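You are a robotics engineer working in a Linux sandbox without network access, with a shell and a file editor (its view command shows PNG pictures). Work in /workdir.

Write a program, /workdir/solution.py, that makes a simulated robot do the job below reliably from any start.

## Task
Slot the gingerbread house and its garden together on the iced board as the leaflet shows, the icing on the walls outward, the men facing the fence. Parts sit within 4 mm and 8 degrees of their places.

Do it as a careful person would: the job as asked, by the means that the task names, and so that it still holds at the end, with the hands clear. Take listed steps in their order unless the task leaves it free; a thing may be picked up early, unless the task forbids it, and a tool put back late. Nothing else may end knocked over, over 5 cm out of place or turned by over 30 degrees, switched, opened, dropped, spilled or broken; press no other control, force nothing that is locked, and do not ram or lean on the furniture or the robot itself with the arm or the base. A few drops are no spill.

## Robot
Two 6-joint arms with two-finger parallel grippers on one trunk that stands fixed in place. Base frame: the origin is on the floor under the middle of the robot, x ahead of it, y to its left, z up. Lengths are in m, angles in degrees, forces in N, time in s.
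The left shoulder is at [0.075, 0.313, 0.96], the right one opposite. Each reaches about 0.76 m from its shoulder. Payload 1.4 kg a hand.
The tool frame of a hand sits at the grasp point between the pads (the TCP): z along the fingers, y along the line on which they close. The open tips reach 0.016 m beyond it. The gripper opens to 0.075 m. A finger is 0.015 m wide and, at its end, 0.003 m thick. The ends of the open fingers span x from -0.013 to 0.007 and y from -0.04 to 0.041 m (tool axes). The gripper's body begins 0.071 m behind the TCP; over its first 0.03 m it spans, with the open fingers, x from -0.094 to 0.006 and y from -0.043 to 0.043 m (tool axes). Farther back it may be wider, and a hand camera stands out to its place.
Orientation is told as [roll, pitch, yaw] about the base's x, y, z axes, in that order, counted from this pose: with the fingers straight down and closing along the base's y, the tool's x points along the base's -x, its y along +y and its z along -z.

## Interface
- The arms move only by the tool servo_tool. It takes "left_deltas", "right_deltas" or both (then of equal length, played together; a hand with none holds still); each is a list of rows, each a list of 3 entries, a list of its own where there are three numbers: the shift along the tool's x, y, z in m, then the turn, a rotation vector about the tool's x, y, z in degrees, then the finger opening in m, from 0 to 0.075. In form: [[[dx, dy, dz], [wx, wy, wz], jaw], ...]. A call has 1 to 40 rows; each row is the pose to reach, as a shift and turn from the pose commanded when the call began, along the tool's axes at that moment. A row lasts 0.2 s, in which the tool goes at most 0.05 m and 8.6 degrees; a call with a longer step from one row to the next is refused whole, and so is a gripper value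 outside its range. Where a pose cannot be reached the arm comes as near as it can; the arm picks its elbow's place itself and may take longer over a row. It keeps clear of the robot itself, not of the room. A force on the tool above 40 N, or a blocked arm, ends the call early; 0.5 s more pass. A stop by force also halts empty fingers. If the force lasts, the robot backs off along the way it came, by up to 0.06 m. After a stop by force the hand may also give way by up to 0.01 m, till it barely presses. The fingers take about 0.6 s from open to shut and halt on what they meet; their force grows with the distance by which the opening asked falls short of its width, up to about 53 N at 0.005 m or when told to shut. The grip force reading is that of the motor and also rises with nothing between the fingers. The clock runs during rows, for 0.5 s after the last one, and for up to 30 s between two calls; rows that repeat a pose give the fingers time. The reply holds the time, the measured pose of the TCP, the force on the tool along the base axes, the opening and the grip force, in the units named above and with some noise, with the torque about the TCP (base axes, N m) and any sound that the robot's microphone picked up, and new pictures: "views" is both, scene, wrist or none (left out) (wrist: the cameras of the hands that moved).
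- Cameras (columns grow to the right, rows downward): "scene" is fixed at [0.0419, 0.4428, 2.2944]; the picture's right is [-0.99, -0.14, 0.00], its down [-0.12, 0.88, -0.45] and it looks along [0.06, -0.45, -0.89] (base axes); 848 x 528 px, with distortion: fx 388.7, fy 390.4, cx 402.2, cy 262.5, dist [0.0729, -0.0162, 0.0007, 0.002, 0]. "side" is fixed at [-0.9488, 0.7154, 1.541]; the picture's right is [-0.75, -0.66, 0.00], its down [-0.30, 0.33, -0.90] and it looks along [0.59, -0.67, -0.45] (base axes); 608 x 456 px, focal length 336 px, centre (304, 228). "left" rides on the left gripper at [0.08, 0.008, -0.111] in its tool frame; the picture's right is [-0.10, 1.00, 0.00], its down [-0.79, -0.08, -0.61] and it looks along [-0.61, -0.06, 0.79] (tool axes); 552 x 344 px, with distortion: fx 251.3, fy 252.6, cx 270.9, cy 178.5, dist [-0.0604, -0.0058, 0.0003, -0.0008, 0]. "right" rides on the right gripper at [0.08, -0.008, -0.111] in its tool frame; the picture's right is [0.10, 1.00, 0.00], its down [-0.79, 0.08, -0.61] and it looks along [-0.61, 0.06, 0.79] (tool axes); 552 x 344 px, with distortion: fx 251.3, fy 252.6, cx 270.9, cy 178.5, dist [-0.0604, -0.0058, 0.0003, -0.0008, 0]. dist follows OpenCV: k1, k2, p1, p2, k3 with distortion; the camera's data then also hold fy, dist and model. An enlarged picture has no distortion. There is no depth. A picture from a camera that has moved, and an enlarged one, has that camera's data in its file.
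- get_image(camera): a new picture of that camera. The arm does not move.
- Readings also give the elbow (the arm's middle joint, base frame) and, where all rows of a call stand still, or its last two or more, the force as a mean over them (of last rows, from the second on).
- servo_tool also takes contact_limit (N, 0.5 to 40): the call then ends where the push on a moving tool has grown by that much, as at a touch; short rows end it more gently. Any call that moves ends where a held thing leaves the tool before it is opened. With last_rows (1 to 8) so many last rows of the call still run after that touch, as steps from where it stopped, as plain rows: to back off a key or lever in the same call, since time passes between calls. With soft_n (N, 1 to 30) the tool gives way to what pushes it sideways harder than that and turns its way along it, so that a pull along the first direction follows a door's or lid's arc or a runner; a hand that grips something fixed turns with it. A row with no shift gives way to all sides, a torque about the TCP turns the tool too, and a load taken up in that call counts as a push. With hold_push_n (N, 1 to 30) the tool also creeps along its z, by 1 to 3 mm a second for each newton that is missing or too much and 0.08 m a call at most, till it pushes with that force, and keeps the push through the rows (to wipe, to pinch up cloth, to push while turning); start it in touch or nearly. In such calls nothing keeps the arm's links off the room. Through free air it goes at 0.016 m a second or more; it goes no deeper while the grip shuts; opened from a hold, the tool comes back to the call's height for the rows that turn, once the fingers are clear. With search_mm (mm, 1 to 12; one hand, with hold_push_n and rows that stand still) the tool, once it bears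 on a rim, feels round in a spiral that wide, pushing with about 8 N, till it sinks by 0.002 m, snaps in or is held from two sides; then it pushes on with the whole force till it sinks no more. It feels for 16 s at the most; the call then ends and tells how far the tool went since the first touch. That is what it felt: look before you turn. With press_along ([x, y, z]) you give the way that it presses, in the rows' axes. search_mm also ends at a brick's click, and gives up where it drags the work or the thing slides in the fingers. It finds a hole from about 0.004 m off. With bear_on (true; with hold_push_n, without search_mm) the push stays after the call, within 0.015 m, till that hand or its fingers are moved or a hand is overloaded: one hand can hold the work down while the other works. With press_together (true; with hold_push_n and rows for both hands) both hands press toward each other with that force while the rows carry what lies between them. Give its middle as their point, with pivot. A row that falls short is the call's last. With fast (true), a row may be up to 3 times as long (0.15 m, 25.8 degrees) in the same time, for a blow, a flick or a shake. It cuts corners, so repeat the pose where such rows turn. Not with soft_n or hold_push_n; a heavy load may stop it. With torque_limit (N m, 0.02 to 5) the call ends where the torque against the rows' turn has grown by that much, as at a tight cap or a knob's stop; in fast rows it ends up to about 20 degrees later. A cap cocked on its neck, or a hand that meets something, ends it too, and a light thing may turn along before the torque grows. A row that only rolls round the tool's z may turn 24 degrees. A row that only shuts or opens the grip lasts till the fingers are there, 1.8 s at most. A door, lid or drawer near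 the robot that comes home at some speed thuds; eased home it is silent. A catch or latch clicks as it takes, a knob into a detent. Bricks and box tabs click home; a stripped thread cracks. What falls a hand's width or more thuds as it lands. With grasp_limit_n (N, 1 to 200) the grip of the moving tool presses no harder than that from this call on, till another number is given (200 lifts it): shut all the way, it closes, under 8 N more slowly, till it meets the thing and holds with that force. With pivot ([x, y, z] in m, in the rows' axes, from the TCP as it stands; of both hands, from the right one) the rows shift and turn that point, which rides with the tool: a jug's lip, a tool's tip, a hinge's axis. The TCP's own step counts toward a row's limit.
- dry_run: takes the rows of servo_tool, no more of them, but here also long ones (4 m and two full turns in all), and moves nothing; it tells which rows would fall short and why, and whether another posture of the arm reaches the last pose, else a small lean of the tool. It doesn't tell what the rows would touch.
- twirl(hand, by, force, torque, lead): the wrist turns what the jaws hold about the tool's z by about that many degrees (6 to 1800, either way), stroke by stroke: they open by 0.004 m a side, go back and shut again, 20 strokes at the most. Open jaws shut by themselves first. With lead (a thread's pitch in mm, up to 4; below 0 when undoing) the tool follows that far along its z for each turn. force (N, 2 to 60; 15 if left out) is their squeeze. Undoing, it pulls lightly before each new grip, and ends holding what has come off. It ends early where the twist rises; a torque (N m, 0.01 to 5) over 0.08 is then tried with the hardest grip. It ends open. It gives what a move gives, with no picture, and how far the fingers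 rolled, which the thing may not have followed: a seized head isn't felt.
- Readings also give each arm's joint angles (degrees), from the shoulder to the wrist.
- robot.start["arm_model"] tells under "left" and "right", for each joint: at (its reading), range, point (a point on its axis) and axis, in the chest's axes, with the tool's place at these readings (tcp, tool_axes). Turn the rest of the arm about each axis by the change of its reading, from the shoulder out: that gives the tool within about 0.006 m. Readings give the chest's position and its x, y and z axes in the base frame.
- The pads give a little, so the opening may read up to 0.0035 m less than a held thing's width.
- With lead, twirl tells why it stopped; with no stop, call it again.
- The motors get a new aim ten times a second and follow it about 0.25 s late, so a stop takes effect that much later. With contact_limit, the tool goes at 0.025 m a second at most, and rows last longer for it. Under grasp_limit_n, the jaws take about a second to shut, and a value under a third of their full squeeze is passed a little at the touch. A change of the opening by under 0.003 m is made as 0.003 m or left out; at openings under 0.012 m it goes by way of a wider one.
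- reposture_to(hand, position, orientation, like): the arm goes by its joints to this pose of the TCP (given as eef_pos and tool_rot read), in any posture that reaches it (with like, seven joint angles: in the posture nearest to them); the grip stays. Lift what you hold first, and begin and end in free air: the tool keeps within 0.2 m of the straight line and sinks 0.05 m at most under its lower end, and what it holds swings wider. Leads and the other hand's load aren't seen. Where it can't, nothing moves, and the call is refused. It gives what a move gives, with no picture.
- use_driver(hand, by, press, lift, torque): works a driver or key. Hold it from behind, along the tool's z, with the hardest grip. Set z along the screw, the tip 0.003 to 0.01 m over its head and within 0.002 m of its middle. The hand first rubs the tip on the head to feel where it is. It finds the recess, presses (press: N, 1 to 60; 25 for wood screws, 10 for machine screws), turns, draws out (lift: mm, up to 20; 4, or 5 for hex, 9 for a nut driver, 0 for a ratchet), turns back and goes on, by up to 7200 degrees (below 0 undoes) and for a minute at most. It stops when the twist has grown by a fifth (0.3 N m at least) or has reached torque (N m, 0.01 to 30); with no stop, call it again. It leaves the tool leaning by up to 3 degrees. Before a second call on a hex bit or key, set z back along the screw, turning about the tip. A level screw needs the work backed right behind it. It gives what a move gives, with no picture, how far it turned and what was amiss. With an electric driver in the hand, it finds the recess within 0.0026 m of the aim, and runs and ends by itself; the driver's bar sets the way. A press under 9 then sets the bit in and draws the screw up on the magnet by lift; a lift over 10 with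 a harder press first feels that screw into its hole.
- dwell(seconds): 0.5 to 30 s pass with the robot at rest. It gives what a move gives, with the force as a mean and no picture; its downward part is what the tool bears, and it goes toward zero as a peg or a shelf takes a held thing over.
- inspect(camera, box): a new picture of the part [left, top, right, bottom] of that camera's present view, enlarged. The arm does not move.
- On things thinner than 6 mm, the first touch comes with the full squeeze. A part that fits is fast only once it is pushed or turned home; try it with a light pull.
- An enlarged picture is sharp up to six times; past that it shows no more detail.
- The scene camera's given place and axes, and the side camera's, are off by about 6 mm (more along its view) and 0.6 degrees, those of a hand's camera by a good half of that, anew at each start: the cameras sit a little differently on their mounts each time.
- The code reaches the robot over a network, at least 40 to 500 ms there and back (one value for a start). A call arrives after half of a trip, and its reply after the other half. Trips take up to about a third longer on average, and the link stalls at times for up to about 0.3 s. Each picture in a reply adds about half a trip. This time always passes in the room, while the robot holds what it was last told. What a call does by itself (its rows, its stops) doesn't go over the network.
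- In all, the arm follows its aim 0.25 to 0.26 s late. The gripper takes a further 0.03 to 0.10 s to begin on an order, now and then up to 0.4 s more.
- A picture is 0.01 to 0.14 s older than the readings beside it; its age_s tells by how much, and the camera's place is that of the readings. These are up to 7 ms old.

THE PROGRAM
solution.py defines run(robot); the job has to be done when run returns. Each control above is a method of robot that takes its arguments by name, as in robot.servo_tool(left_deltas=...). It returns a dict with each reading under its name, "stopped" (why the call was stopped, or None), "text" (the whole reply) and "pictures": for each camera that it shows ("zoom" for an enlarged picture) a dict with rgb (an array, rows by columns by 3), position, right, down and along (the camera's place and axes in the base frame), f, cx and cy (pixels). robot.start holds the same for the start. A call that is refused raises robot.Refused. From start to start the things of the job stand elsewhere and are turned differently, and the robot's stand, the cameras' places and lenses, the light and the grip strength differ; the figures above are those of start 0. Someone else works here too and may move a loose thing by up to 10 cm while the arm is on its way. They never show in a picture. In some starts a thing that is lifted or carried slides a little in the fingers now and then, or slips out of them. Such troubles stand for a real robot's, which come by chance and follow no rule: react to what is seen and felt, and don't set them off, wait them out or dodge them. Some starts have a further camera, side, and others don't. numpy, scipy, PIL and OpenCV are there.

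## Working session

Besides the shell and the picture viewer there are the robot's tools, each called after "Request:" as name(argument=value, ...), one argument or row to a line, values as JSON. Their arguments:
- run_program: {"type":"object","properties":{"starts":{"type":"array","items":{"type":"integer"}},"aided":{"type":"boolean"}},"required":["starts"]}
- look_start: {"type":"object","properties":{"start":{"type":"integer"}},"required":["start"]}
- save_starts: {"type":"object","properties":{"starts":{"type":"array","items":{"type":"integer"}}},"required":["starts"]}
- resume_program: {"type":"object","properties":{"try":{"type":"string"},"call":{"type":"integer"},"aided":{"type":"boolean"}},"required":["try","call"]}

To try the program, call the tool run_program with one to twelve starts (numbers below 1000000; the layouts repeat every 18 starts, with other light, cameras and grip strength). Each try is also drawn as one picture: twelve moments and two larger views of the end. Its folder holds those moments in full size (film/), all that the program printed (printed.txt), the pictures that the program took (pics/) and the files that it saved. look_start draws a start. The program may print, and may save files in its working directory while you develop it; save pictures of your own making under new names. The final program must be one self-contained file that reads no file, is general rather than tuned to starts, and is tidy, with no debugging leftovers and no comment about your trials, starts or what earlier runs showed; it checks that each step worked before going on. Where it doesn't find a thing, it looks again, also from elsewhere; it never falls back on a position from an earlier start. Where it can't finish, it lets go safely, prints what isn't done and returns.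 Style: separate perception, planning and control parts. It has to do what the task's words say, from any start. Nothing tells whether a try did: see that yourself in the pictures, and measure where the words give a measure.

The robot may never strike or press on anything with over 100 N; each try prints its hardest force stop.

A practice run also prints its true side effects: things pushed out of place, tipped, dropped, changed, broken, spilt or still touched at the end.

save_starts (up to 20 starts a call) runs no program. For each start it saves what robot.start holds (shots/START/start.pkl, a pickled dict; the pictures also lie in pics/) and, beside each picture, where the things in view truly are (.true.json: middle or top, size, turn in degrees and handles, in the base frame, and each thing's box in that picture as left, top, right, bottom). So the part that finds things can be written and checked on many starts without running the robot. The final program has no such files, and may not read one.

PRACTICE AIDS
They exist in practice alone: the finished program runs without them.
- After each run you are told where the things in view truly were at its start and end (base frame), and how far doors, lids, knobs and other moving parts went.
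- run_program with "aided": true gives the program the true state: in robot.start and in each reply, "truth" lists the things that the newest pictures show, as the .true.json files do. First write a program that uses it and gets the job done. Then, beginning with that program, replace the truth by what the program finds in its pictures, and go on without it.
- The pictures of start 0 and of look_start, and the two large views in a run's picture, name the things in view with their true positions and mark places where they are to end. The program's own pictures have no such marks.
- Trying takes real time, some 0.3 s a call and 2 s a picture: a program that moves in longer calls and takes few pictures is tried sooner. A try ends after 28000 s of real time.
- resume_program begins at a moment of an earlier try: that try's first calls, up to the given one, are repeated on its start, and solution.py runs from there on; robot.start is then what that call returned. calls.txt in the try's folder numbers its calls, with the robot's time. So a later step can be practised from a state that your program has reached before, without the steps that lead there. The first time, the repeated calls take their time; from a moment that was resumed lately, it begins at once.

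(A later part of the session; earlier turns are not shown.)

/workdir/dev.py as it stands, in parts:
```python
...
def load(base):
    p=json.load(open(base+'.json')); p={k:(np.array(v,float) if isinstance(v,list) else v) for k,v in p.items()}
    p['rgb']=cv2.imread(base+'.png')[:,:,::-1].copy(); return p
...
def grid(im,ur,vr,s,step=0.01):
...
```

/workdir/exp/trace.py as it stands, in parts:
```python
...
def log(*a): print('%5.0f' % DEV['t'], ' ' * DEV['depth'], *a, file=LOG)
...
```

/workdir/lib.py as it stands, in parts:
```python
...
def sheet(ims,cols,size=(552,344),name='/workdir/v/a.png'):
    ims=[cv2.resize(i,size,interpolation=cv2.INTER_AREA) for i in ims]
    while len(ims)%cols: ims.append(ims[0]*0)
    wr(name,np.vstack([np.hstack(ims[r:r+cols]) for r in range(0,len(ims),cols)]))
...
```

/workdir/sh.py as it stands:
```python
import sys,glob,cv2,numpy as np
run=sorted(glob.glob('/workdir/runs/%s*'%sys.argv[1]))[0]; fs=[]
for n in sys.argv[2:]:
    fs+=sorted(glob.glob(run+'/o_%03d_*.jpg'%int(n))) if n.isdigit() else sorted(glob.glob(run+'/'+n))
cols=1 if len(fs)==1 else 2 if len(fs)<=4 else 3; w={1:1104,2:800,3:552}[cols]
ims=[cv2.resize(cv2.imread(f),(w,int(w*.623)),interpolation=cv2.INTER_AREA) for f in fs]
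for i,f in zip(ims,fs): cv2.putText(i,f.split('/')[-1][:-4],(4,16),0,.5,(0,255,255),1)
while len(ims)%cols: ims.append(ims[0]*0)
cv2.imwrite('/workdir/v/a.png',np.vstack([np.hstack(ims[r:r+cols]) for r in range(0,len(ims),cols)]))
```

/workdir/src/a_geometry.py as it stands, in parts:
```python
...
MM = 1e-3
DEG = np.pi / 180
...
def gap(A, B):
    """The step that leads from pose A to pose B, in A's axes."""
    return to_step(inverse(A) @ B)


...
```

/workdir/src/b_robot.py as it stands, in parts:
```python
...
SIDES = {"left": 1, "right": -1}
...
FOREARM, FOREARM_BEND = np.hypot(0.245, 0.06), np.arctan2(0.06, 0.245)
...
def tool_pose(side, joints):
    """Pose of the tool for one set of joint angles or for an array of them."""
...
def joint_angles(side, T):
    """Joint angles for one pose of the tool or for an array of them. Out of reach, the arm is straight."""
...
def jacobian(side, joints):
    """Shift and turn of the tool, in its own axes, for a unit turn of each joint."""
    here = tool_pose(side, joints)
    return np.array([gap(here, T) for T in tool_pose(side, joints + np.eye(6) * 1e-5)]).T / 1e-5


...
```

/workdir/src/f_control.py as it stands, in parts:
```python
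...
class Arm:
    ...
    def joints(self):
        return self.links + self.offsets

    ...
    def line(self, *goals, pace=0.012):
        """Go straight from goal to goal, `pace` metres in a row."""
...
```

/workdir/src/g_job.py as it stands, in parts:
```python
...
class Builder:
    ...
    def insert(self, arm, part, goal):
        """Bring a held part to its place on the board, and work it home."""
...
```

Request:
run_program(
  starts=[14],
)

```text
start 14: the program ran to its end; ended at 123 s after 102 calls; force stops 0; side effects: none; picture: runs/017_start14/film.png
truly, at the start (base frame, m): iced cake board middle [0.376, -0.021, 0.752], turned -82.0 degrees; door gable middle [0.464, 0.325, 0.807], turned -90.0 degrees; window gable middle [0.464, -0.365, 0.807], turned -90.0 degrees; gingerbread wall middle [0.404, 0.325, 0.781], turned -90.0 degrees; gingerbread wall middle [0.404, -0.365, 0.781], turned -90.0 degrees; gingerbread door middle [0.349, 0.255, 0.774], turned -90.0 degrees; short tree biscuit middle [0.464, 0.21, 0.779], turned -90.0 degrees; tall tree biscuit middle [0.464, -0.25, 0.788], turned -90.0 degrees; gingerbread man middle [0.404, 0.21, 0.784], turned -90.0 degrees; gingerbread man middle [0.404, -0.25, 0.784], turned -90.0 degrees; gingerbread fence middle [0.349, 0.34, 0.768], turned -90.0 degrees; gingerbread fence middle [0.349, -0.38, 0.768], turned -90.0 degrees; short peppermint stick middle [0.349, 0.19, 0.775], turned -90.0 degrees; short peppermint stick middle [0.349, -0.23, 0.775], turned -90.0 degrees; gingerbread roof middle [0.274, 0.325, 0.769], turned -90.0 degrees; gingerbread roof middle [0.245, -0.411, 0.769], turned 136.0 degrees
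truly, at the end (base frame, m): iced cake board middle [0.376, -0.021, 0.752], turned -82.0 degrees; door gable middle [0.464, 0.325, 0.807], turned -90.0 degrees; window gable middle [0.464, -0.365, 0.807], turned -90.0 degrees; gingerbread wall middle [0.404, 0.325, 0.781], turned -90.0 degrees; gingerbread wall middle [0.404, -0.365, 0.781], turned -90.0 degrees; gingerbread door middle [0.349, 0.255, 0.774], turned -90.0 degrees; short tree biscuit middle [0.464, 0.21, 0.779], turned -90.0 degrees; tall tree biscuit middle [0.464, -0.25, 0.788], turned -90.0 degrees; gingerbread man middle [0.404, 0.21, 0.784], turned -90.0 degrees; gingerbread man middle [0.404, -0.25, 0.784], turned -90.0 degrees; gingerbread fence middle [0.349, 0.34, 0.768], turned -90.0 degrees; gingerbread fence middle [0.349, -0.38, 0.768], turned -90.0 degrees; short peppermint stick middle [0.349, 0.19, 0.775], turned -90.0 degrees; short peppermint stick middle [0.349, -0.23, 0.775], turned -90.0 degrees; gingerbread roof middle [0.274, 0.325, 0.769], turned -90.0 degrees; gingerbread roof middle [0.245, -0.411, 0.769], turned 136.0 degrees
t 122 calls 104 real 96 cpu 2 not fitted: ['door gable', 'window gable', 'left wall', 'right wall', 'door', 'left roof', 'right roof', 'ridge stick', 'short tree', 'tall tree', 'left man', 'right man', 'left fence', 'right fence', 'left post', 'right post']
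```

```bash
cd /workdir && cat > /tmp/a.py <<'E'
import pickle,numpy as np
import matplotlib; matplotlib.use('Agg'); import matplotlib.pyplot as plt
J=pickle.load(open('/workdir/runs/017_start14/joints.pkl','rb')); D=180/np.pi
f,ax=plt.subplots(4,6,figsize=(18,10))
for g in range(4):
    R=J[g*23+1:g*23+23]
    for j in range(6):
        x=np.array([(r['m']-r['m0'])[j] for r in R])*D; y=np.array([(r['c']-r['m'])[j] for r in R])*D
        ax[g,j].scatter(np.clip(x,-2,2),y,c=[r['way'][j] for r in R],cmap='coolwarm'); ax[g,j].grid()
plt.tight_layout(); plt.savefig('/workdir/v/a.png',dpi=85)
print([np.round((r['later']-r['m'])*D,2) for r in J if 'later' in r][:4])
E
python /tmp/a.py
```

```text
Traceback (most recent call last):
  File "/tmp/a.py", line 2, in <module>
    import matplotlib; matplotlib.use('Agg'); import matplotlib.pyplot as plt
    ^^^^^^^^^^^^^^^^^
ModuleNotFoundError: No module named 'matplotlib'
```

View /workdir/v/a.png

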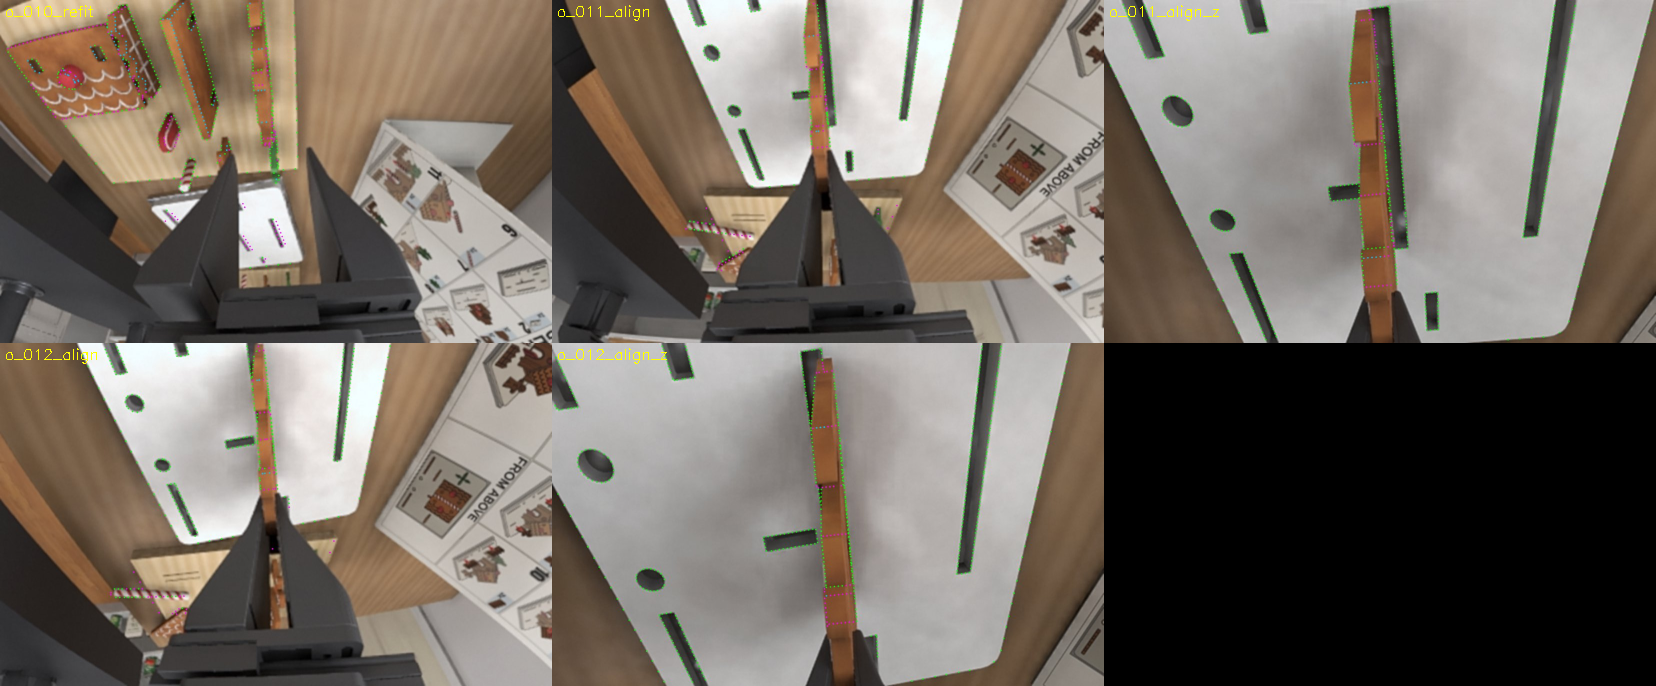

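```bash
cd /workdir && cat >> lib.py <<'E'
def scatter(x,y,c,xr,yr,title='',w=260,h=200):
    im=np.full((h,w,3),255,'u1'); P=lambda a,b:(int((np.clip(a,*xr)-xr[0])/(xr[1]-xr[0])*(w-6)+3),int(h-3-(np.clip(b,*yr)-yr[0])/(yr[1]-yr[0])*(h-6)))
    for g in np.arange(-5,5,.5): cv2.line(im,P(g,yr[0]),P(g,yr[1]),(0,0,0) if g==0 else (220,220,220)); cv2.line(im,P(xr[0],g),P(xr[1],g),(0,0,0) if g==0 else (220,220,220))
    for a,b,k in zip(x,y,c): cv2.circle(im,P(a,b),3,(int(127+127*k),40,int(127-127*k)),-1)
    cv2.putText(im,title,(4,12),0,.4,(0,0,0)); return im
E
cat > /tmp/a.py <<'E'
import sys; sys.path.insert(0,'/workdir')
from lib import *
J=pickle.load(open('/workdir/runs/017_start14/joints.pkl','rb')); ims=[]
for g in range(4):
    R=J[g*23+1:g*23+23]
    for j in range(6):
        ims.append(scatter([(r['m']-r['m0'])[j]/DEG for r in R],[(r['c']-r['m'])[j]/DEG for r in R],[r['way'][j] for r in R],(-2,2),(-1.5,1.5),'g%d j%d'%(g,j)))
sheet(ims,6,(260,200))
print([np.round((r['later']-r['m'])/DEG,2) for r in J if 'later' in r][:4])
E
python /tmp/a.py
```

```text
[array([ 0.04,  0.09,  0.08,  0.23, -0.01,  0.09]), array([ 0.01, -0.02,  0.03, -0.01,  0.  ,  0.01]), array([-0.06, -0.09,  0.04, -0.15, -0.1 , -0.06]), array([ 0.02,  0.01, -0.06,  0.05,  0.1 ,  0.12])]
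```

View /workdir/v/a.png

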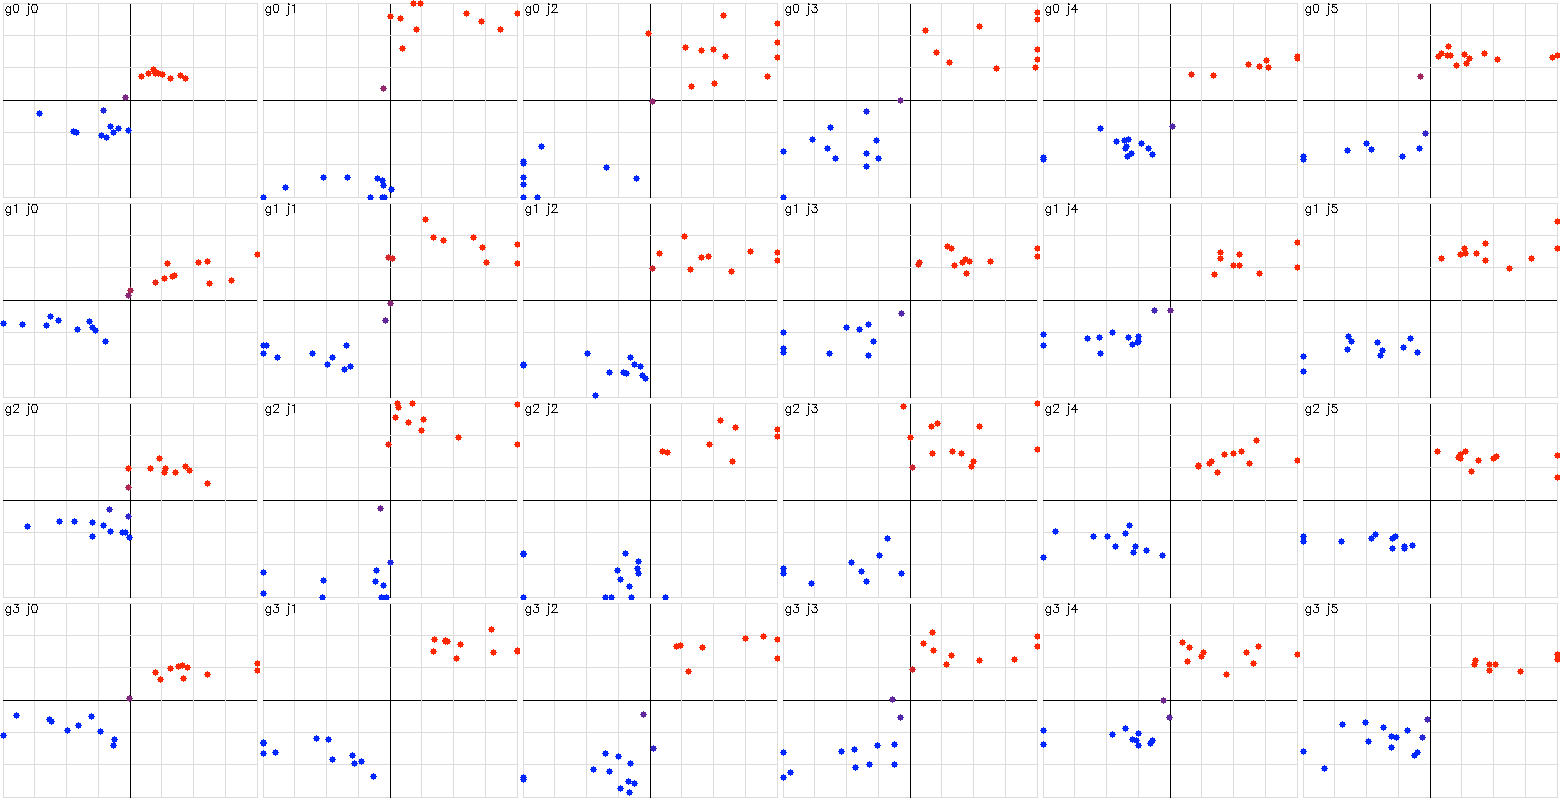

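```bash
cd /workdir && cat > /tmp/a.py <<'E'
import sys; sys.path.insert(0,'/workdir')
from lib import *
np.set_printoptions(precision=2)
J=pickle.load(open('/workdir/runs/017_start14/joints.pkl','rb')); ims=[]
for g in range(4):
    R=J[g*23+1:g*23+23]; s=SIDES[R[0]['h']]
    E=np.array([gap(tool_pose(s,r['m']-r['miss']),tool_pose(s,r['m'])) for r in R]); foot=E[:,:3]+np.cross(E[:,3:],[0,0,.113])
    W=np.array([r['way'] for r in R]); L=np.array([r['c']-r['m'] for r in R])/DEG; dm=np.array([r['m']-r['m0'] for r in R])/DEG
    res=np.zeros_like(L); co=[]
    for j in range(6):
        ok=np.abs(W[:,j])==1; A=np.c_[np.ones(len(R)),W[:,j]]; c=np.linalg.lstsq(A[ok],L[ok,j],rcond=None)[0]; res[ok,j]=(L[:,j]-A@c)[ok]; co.append(c)
    print(g,'q',R[0]['m']/DEG,'\n tcp',E[:,:3].std(0)/MM,'rot',E[:,3:].std(0)/DEG,'foot',foot.std(0)/MM,'\n mid',np.array(co)[:,0],'D',np.array(co)[:,1],'res',res.std(0))
    C=np.corrcoef(res.T); print(' corr12,13,23,05,04',C[1,2].round(2),C[1,3].round(2),C[2,3].round(2),C[0,5].round(2),C[0,4].round(2))
    Jm=jacobian(s,R[0]['m']); e=res*DEG@Jm.T; print(' res at tcp',e[:,:3].std(0)/MM,e[:,3:].std(0)/DEG)
    for j in range(6):
        m=np.array([r['m'][j] for r in R])/DEG; ims.append(scatter(m-np.median(m),res[:,j],W[:,j],(-2,2),(-.6,.6),'g%d j%d'%(g,j),h=130))
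sheet(ims,6,(260,130))
E
python /tmp/a.py; grep -m1 -A25 "time_s" start0/pics/000_left.json | head -5; python -c "
import pickle;d=pickle.load(open('/workdir/shots/14/start.pkl','rb'));print({k:v for k,v in d.items() if k.startswith('left')});p=d['pictures']['left'];print({k:v for k,v in p.items() if k!='rgb'})"
```

```text
0 q [ 37.    33.03  76.34  61.89  81.03 -44.05] 
 tcp [0.92 0.83 2.16] rot [0.27 0.35 0.15] foot [1.51 1.23 2.16] 
 mid [-0.03 -0.08 -0.22  0.01 -0.09 -0.07] D [0.43 1.34 0.96 0.85 0.64 0.74] res [0.07 0.22 0.31 0.28 0.12 0.07]
 corr12,13,23,05,04 -0.75 0.53 -0.79 -0.13 0.72
 res at tcp [0.68 0.67 0.98] [0.16 0.18 0.12]
1 q [ -4.46  10.65 108.57  68.47  85.57 -10.01] 
 tcp [0.94 0.76 0.95] rot [0.18 0.24 0.16] foot [1.33 1.   0.95] 
 mid [ 0.02  0.   -0.2  -0.01 -0.02 -0.01] D [0.43 0.86 0.88 0.65 0.61 0.76] res [0.12 0.15 0.15 0.13 0.12 0.16]
 corr12,13,23,05,04 -0.47 -0.04 -0.53 0.48 0.69
 res at tcp [0.63 0.37 0.65] [0.13 0.14 0.14]
2 q [ 36.21  28.22  80.32  59.7   77.5  -46.77] 
 tcp [1.04 0.88 1.61] rot [0.28 0.25 0.14] foot [1.42 1.15 1.61] 
 mid [ 0.01 -0.04 -0.19 -0.05 -0.01 -0.01] D [0.45 1.32 1.11 1.   0.64 0.64] res [0.09 0.21 0.35 0.27 0.14 0.1 ]
 corr12,13,23,05,04 -0.73 0.57 -0.86 0.59 0.24
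 res at tcp [0.88 0.72 1.03] [0.17 0.14 0.08]
3 q [ -1.71  -1.1  119.7   59.17  92.37   1.79] 
 tcp [0.8  0.62 1.28] rot [0.15 0.28 0.19] foot [1.27 0.79 1.28] 
 mid [ 0.01  0.01 -0.19 -0.07  0.05 -0.04] D [0.45 0.83 0.99 0.84 0.64 0.6 ] res [0.11 0.15 0.18 0.15 0.11 0.16]
 corr12,13,23,05,04 -0.59 0.1 -0.48 0.53 0.68
 res at tcp [0.8  0.37 0.59] [0.11 0.16 0.14]
{'left_eef_pos': [0.302, 0.1441, 0.9623], 'left_tool_rot': [0.1, -0.5, -0.6], 'left_ft_force': [0.4, 0.0, 0.4], 'left_torque': [0.02, 0.0, 0.03], 'left_grip_width': 0.075, 'left_grasp_force': 0.0, 'left_joint angles': [28.9, 11.5, 0.0, 95.9, 72.2, 90.4, 28.3], 'left_elbow': [0.124, 0.265, 1.219]}
{'position': array([0.2207, 0.153 , 1.0721]), 'right': array([0.107 , 0.9942, 0.0048]), 'down': array([ 0.7801, -0.0869,  0.6196]), 'along': array([ 0.6165, -0.0626, -0.7848]), 'f': 251.3, 'cx': 270.9, 'cy': 178.5, 'fy': 252.6, 'dist': array([-0.0604, -0.0058,  0.0003, -0.0008,  0.    ]), 'model': 'radial', 'age_s': 0.041}
```

View /workdir/v/a.png

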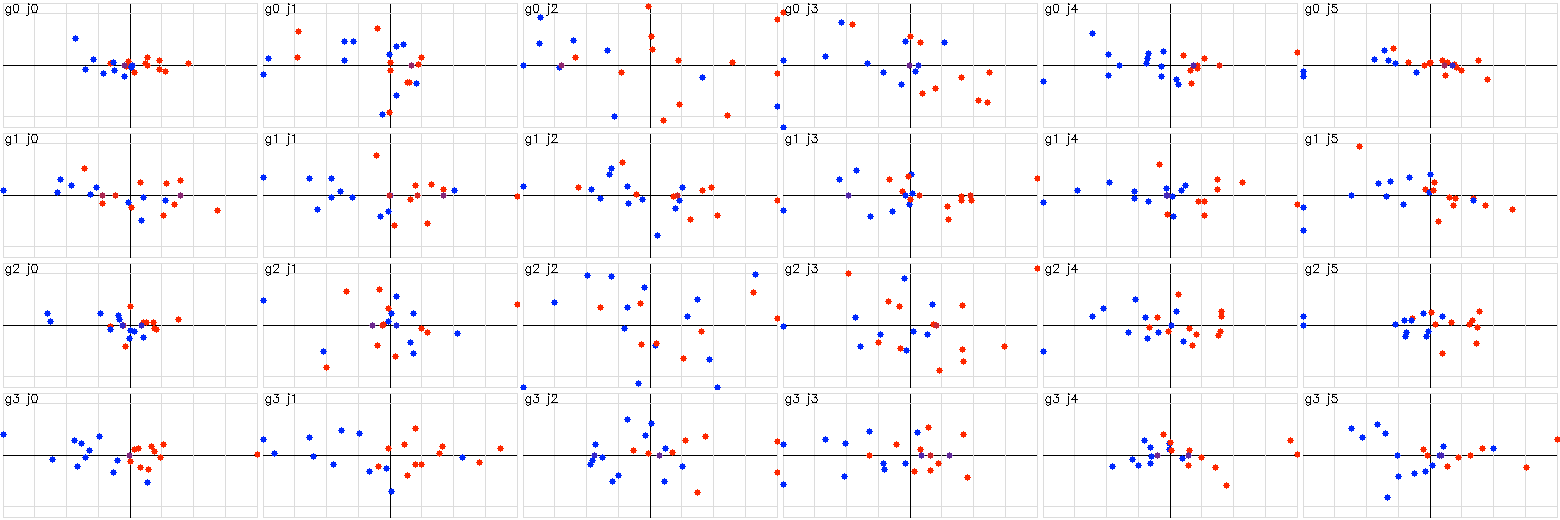

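```bash
cd /workdir && cat > /tmp/a.py <<'E'
import sys; sys.path.insert(0,'/workdir')
from lib import *
np.set_printoptions(precision=2)
J=pickle.load(open('/workdir/runs/017_start14/joints.pkl','rb')); EE=[];DC=[];DM=[];N=[]
for g in range(4):
    R=J[g*23+1:g*23+23]; s=SIDES[R[0]['h']]
    W=np.array([r['way'] for r in R]); L=np.array([r['c']-r['m'] for r in R]); dm=np.array([r['m']-r['m0'] for r in R])
    res=np.zeros_like(L); good=((np.abs(W)==1)&(dm*W>0.08*DEG))
    for j in range(6):
        ok=good[:,j]; A=np.c_[np.ones(len(R)),W[:,j]]; c=np.linalg.lstsq(A[ok],L[ok,j],rcond=None)[0]; res[:,j]=(L[:,j]-A@c)
    for i,r in enumerate(R):
        if good[i].all():
            Jm=jacobian(s,r['m']); Rm=tool_pose(s,r['m'])[:3,:3]; w=lambda v:np.r_[Rm@v[:3]/MM,Rm@v[3:]/DEG]
            EE.append(w(Jm@res[i])); DC.append(w(Jm@(r['c']-J[g*23+i]['c']))); DM.append(w(Jm@dm[i])); N.append(r['n'])
EE,DC,DM,N=map(np.array,(EE,DC,DM,N)); k=N<3
print(len(EE),k.sum(),EE[k].std(0),EE[~k].std(0))
print(np.corrcoef(EE[k].T,DC[k].T)[:6,6:].diagonal(),np.corrcoef(EE[k].T,DM[k].T)[:6,6:].diagonal())
print(np.corrcoef(EE.T)); print(np.sort(np.linalg.norm(EE[:,:3],axis=1)))
L=pickle.load(open('/workdir/runs/014_start14/log.pkl','rb'))
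w=[l for l in L if l[0]=='wait'][:8]
print(np.array([np.r_[gap(w[0][4],l[4])[:3]/MM,gap(w[0][4],l[4])[3:]/DEG,(l[2]-l[3])/DEG] for l in w]))
E
python /tmp/a.py
```

```text
51 50 [0.73 0.56 0.9  0.14 0.18 0.12] [0. 0. 0. 0. 0. 0.]
[-0.18 -0.13 -0.35  0.06  0.23  0.36] [-0.05 -0.16 -0.38  0.05  0.19  0.31]
[[ 1.   -0.27  0.04 -0.14 -0.45 -0.03]
 [-0.27  1.   -0.05  0.06  0.23  0.16]
 [ 0.04 -0.05  1.   -0.21 -0.37 -0.16]
 [-0.14  0.06 -0.21  1.    0.29  0.15]
 [-0.45  0.23 -0.37  0.29  1.    0.17]
 [-0.03  0.16 -0.16  0.15  0.17  1.  ]]
[0.26 0.3  0.38 0.41 0.42 0.47 0.51 0.59 0.64 0.64 0.67 0.67 0.68 0.68 0.68 0.74 0.76 0.76 0.8  0.86 0.86 0.86 0.9  0.91 0.93 0.95 0.97 1.02 1.02 1.04 1.06 1.06 1.15
 1.17 1.32 1.37 1.41 1.44 1.53 1.56 1.61 1.65 1.69 1.9  1.98 2.   2.18 2.19 2.2  2.58 2.92]
[[ 0.    0.    0.    0.    0.    0.   -0.01 -0.07  0.05 -0.07  0.01  0.01]
 [-0.19  0.17 -0.16  0.    0.    0.   -0.01  0.07 -0.06 -0.    0.01  0.01]
 [-0.24  0.27 -0.25 -0.1  -0.   -0.    0.01  0.01  0.1  -0.08  0.09  0.05]
 [-0.2   0.79 -0.49 -0.1  -0.   -0.   -0.05  0.07 -0.04  0.01  0.07 -0.02]
 [-0.34  0.87 -0.55 -0.1  -0.1   0.    0.02  0.03  0.01 -0.07  0.   -0.03]
 [-0.72  1.01 -0.96 -0.2  -0.1   0.    0.06  0.   -0.06 -0.05  0.08  0.02]
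 [-1.56  1.06 -1.23 -0.   -0.4   0.01 -0.03  0.03 -0.1   0.1  -0.08  0.05]
 [-1.84  1.42 -1.57 -0.07 -0.5   0.11 -0.05  0.08 -0.1   0.04 -0.   -0.04]]
```

```bash
cd /workdir
cat > /tmp/a.py <<'E'
import sys; sys.path.insert(0,'/workdir')
from lib import *
np.set_printoptions(precision=2)
rows=[]
for n in(14,15,10):
    L=pickle.load(open('/workdir/runs/011_start%d/log.pkl'%n,'rb')); prev={}
    for l in L:
        s=SIDES[l['h']]; m=joint_angles(s,l['read'])
        if l['h'] in prev and l['tag']=='near': rows.append((n,s,m,l['cmd'],m-prev[l['h']]))
        prev[l['h']]=m
J=pickle.load(open('/workdir/runs/017_start14/joints.pkl','rb'))
rows+=[(17,SIDES[r['h']],r['m'],r['c'],r['m']-r['m0']) for r in J if r['n']<4]
M=np.array([r[2] for r in rows]); C=np.array([r[3] for r in rows]); DM=np.array([r[4] for r in rows]); G=np.array([r[0]*r[1] for r in rows])
fore=np.sin(M[:,1]+M[:,2]-FOREARM_BEND); up=np.sin(M[:,1]); lean=np.sin(np.pi-M[:,1:4].sum(1))
for j in range(6):
    ok=np.abs(DM[:,j])>0.25*DEG; w=np.sign(DM[:,j]); y=(C-M)[:,j]/DEG
    A=np.c_[np.ones(len(M)),w,w*up,w*lean,w*fore]; c=np.linalg.lstsq(A[ok],y[ok],rcond=None)[0]; r=y-A@c
    print(j,ok.sum(),c,'res %.2f'%r[ok].std(),'per start D',np.array([(r*w)[ok&(G==g)].mean() for g in np.unique(G)]),'mid',np.array([r[ok&(G==g)].mean() for g in np.unique(G)]))
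print(up.min(),up.max(),lean.min(),lean.max(),fore.min())
E
python /tmp/a.py
```

```text
0 369 [ 0.01  1.22  0.06  0.01 -0.9 ] res 0.14 per start D [ 0.07 -0.11  0.05  0.02 -0.07  0.02 -0.01  0.06] mid [ 0.01  0.01 -0.05 -0.    0.01  0.02  0.01  0.  ]
1 324 [-0.11  0.78  0.83  0.18  0.01] res 0.19 per start D [-0.01 -0.03 -0.04  0.06  0.06 -0.03 -0.05  0.04] mid [ 0.08 -0.08 -0.02 -0.03 -0.03 -0.01  0.04  0.09]
2 354 [-0.14  0.47 -0.04  0.1   0.44] res 0.29 per start D [ 0.16 -0.12  0.05 -0.07 -0.    0.01 -0.01  0.01] mid [-0.07  0.03  0.02  0.07  0.02 -0.05  0.02 -0.08]
3 383 [-0.04 -0.88 -0.1   0.42  1.67] res 0.25 per start D [ 0.13 -0.01  0.08 -0.12  0.05 -0.07  0.01 -0.03] mid [ 0.    0.03  0.01 -0.03  0.    0.03 -0.08  0.06]
4 388 [-0.    4.26  0.26 -0.03 -3.71] res 0.18 per start D [-0.06  0.18  0.05  0.01 -0.07 -0.13  0.08 -0.06] mid [ 0.02 -0.    0.01  0.02  0.01 -0.02  0.   -0.04]
5 392 [0.01 0.18 0.01 0.04 0.5 ] res 0.18 per start D [-0.06 -0.08 -0.04  0.09 -0.01  0.08 -0.04  0.06] mid [-0.03 -0.02 -0.02  0.    0.02  0.04  0.03 -0.04]
-0.35217135938511185 0.6609126890488628 -0.1849889521379373 0.5772428020625879 0.8811760450841586
```

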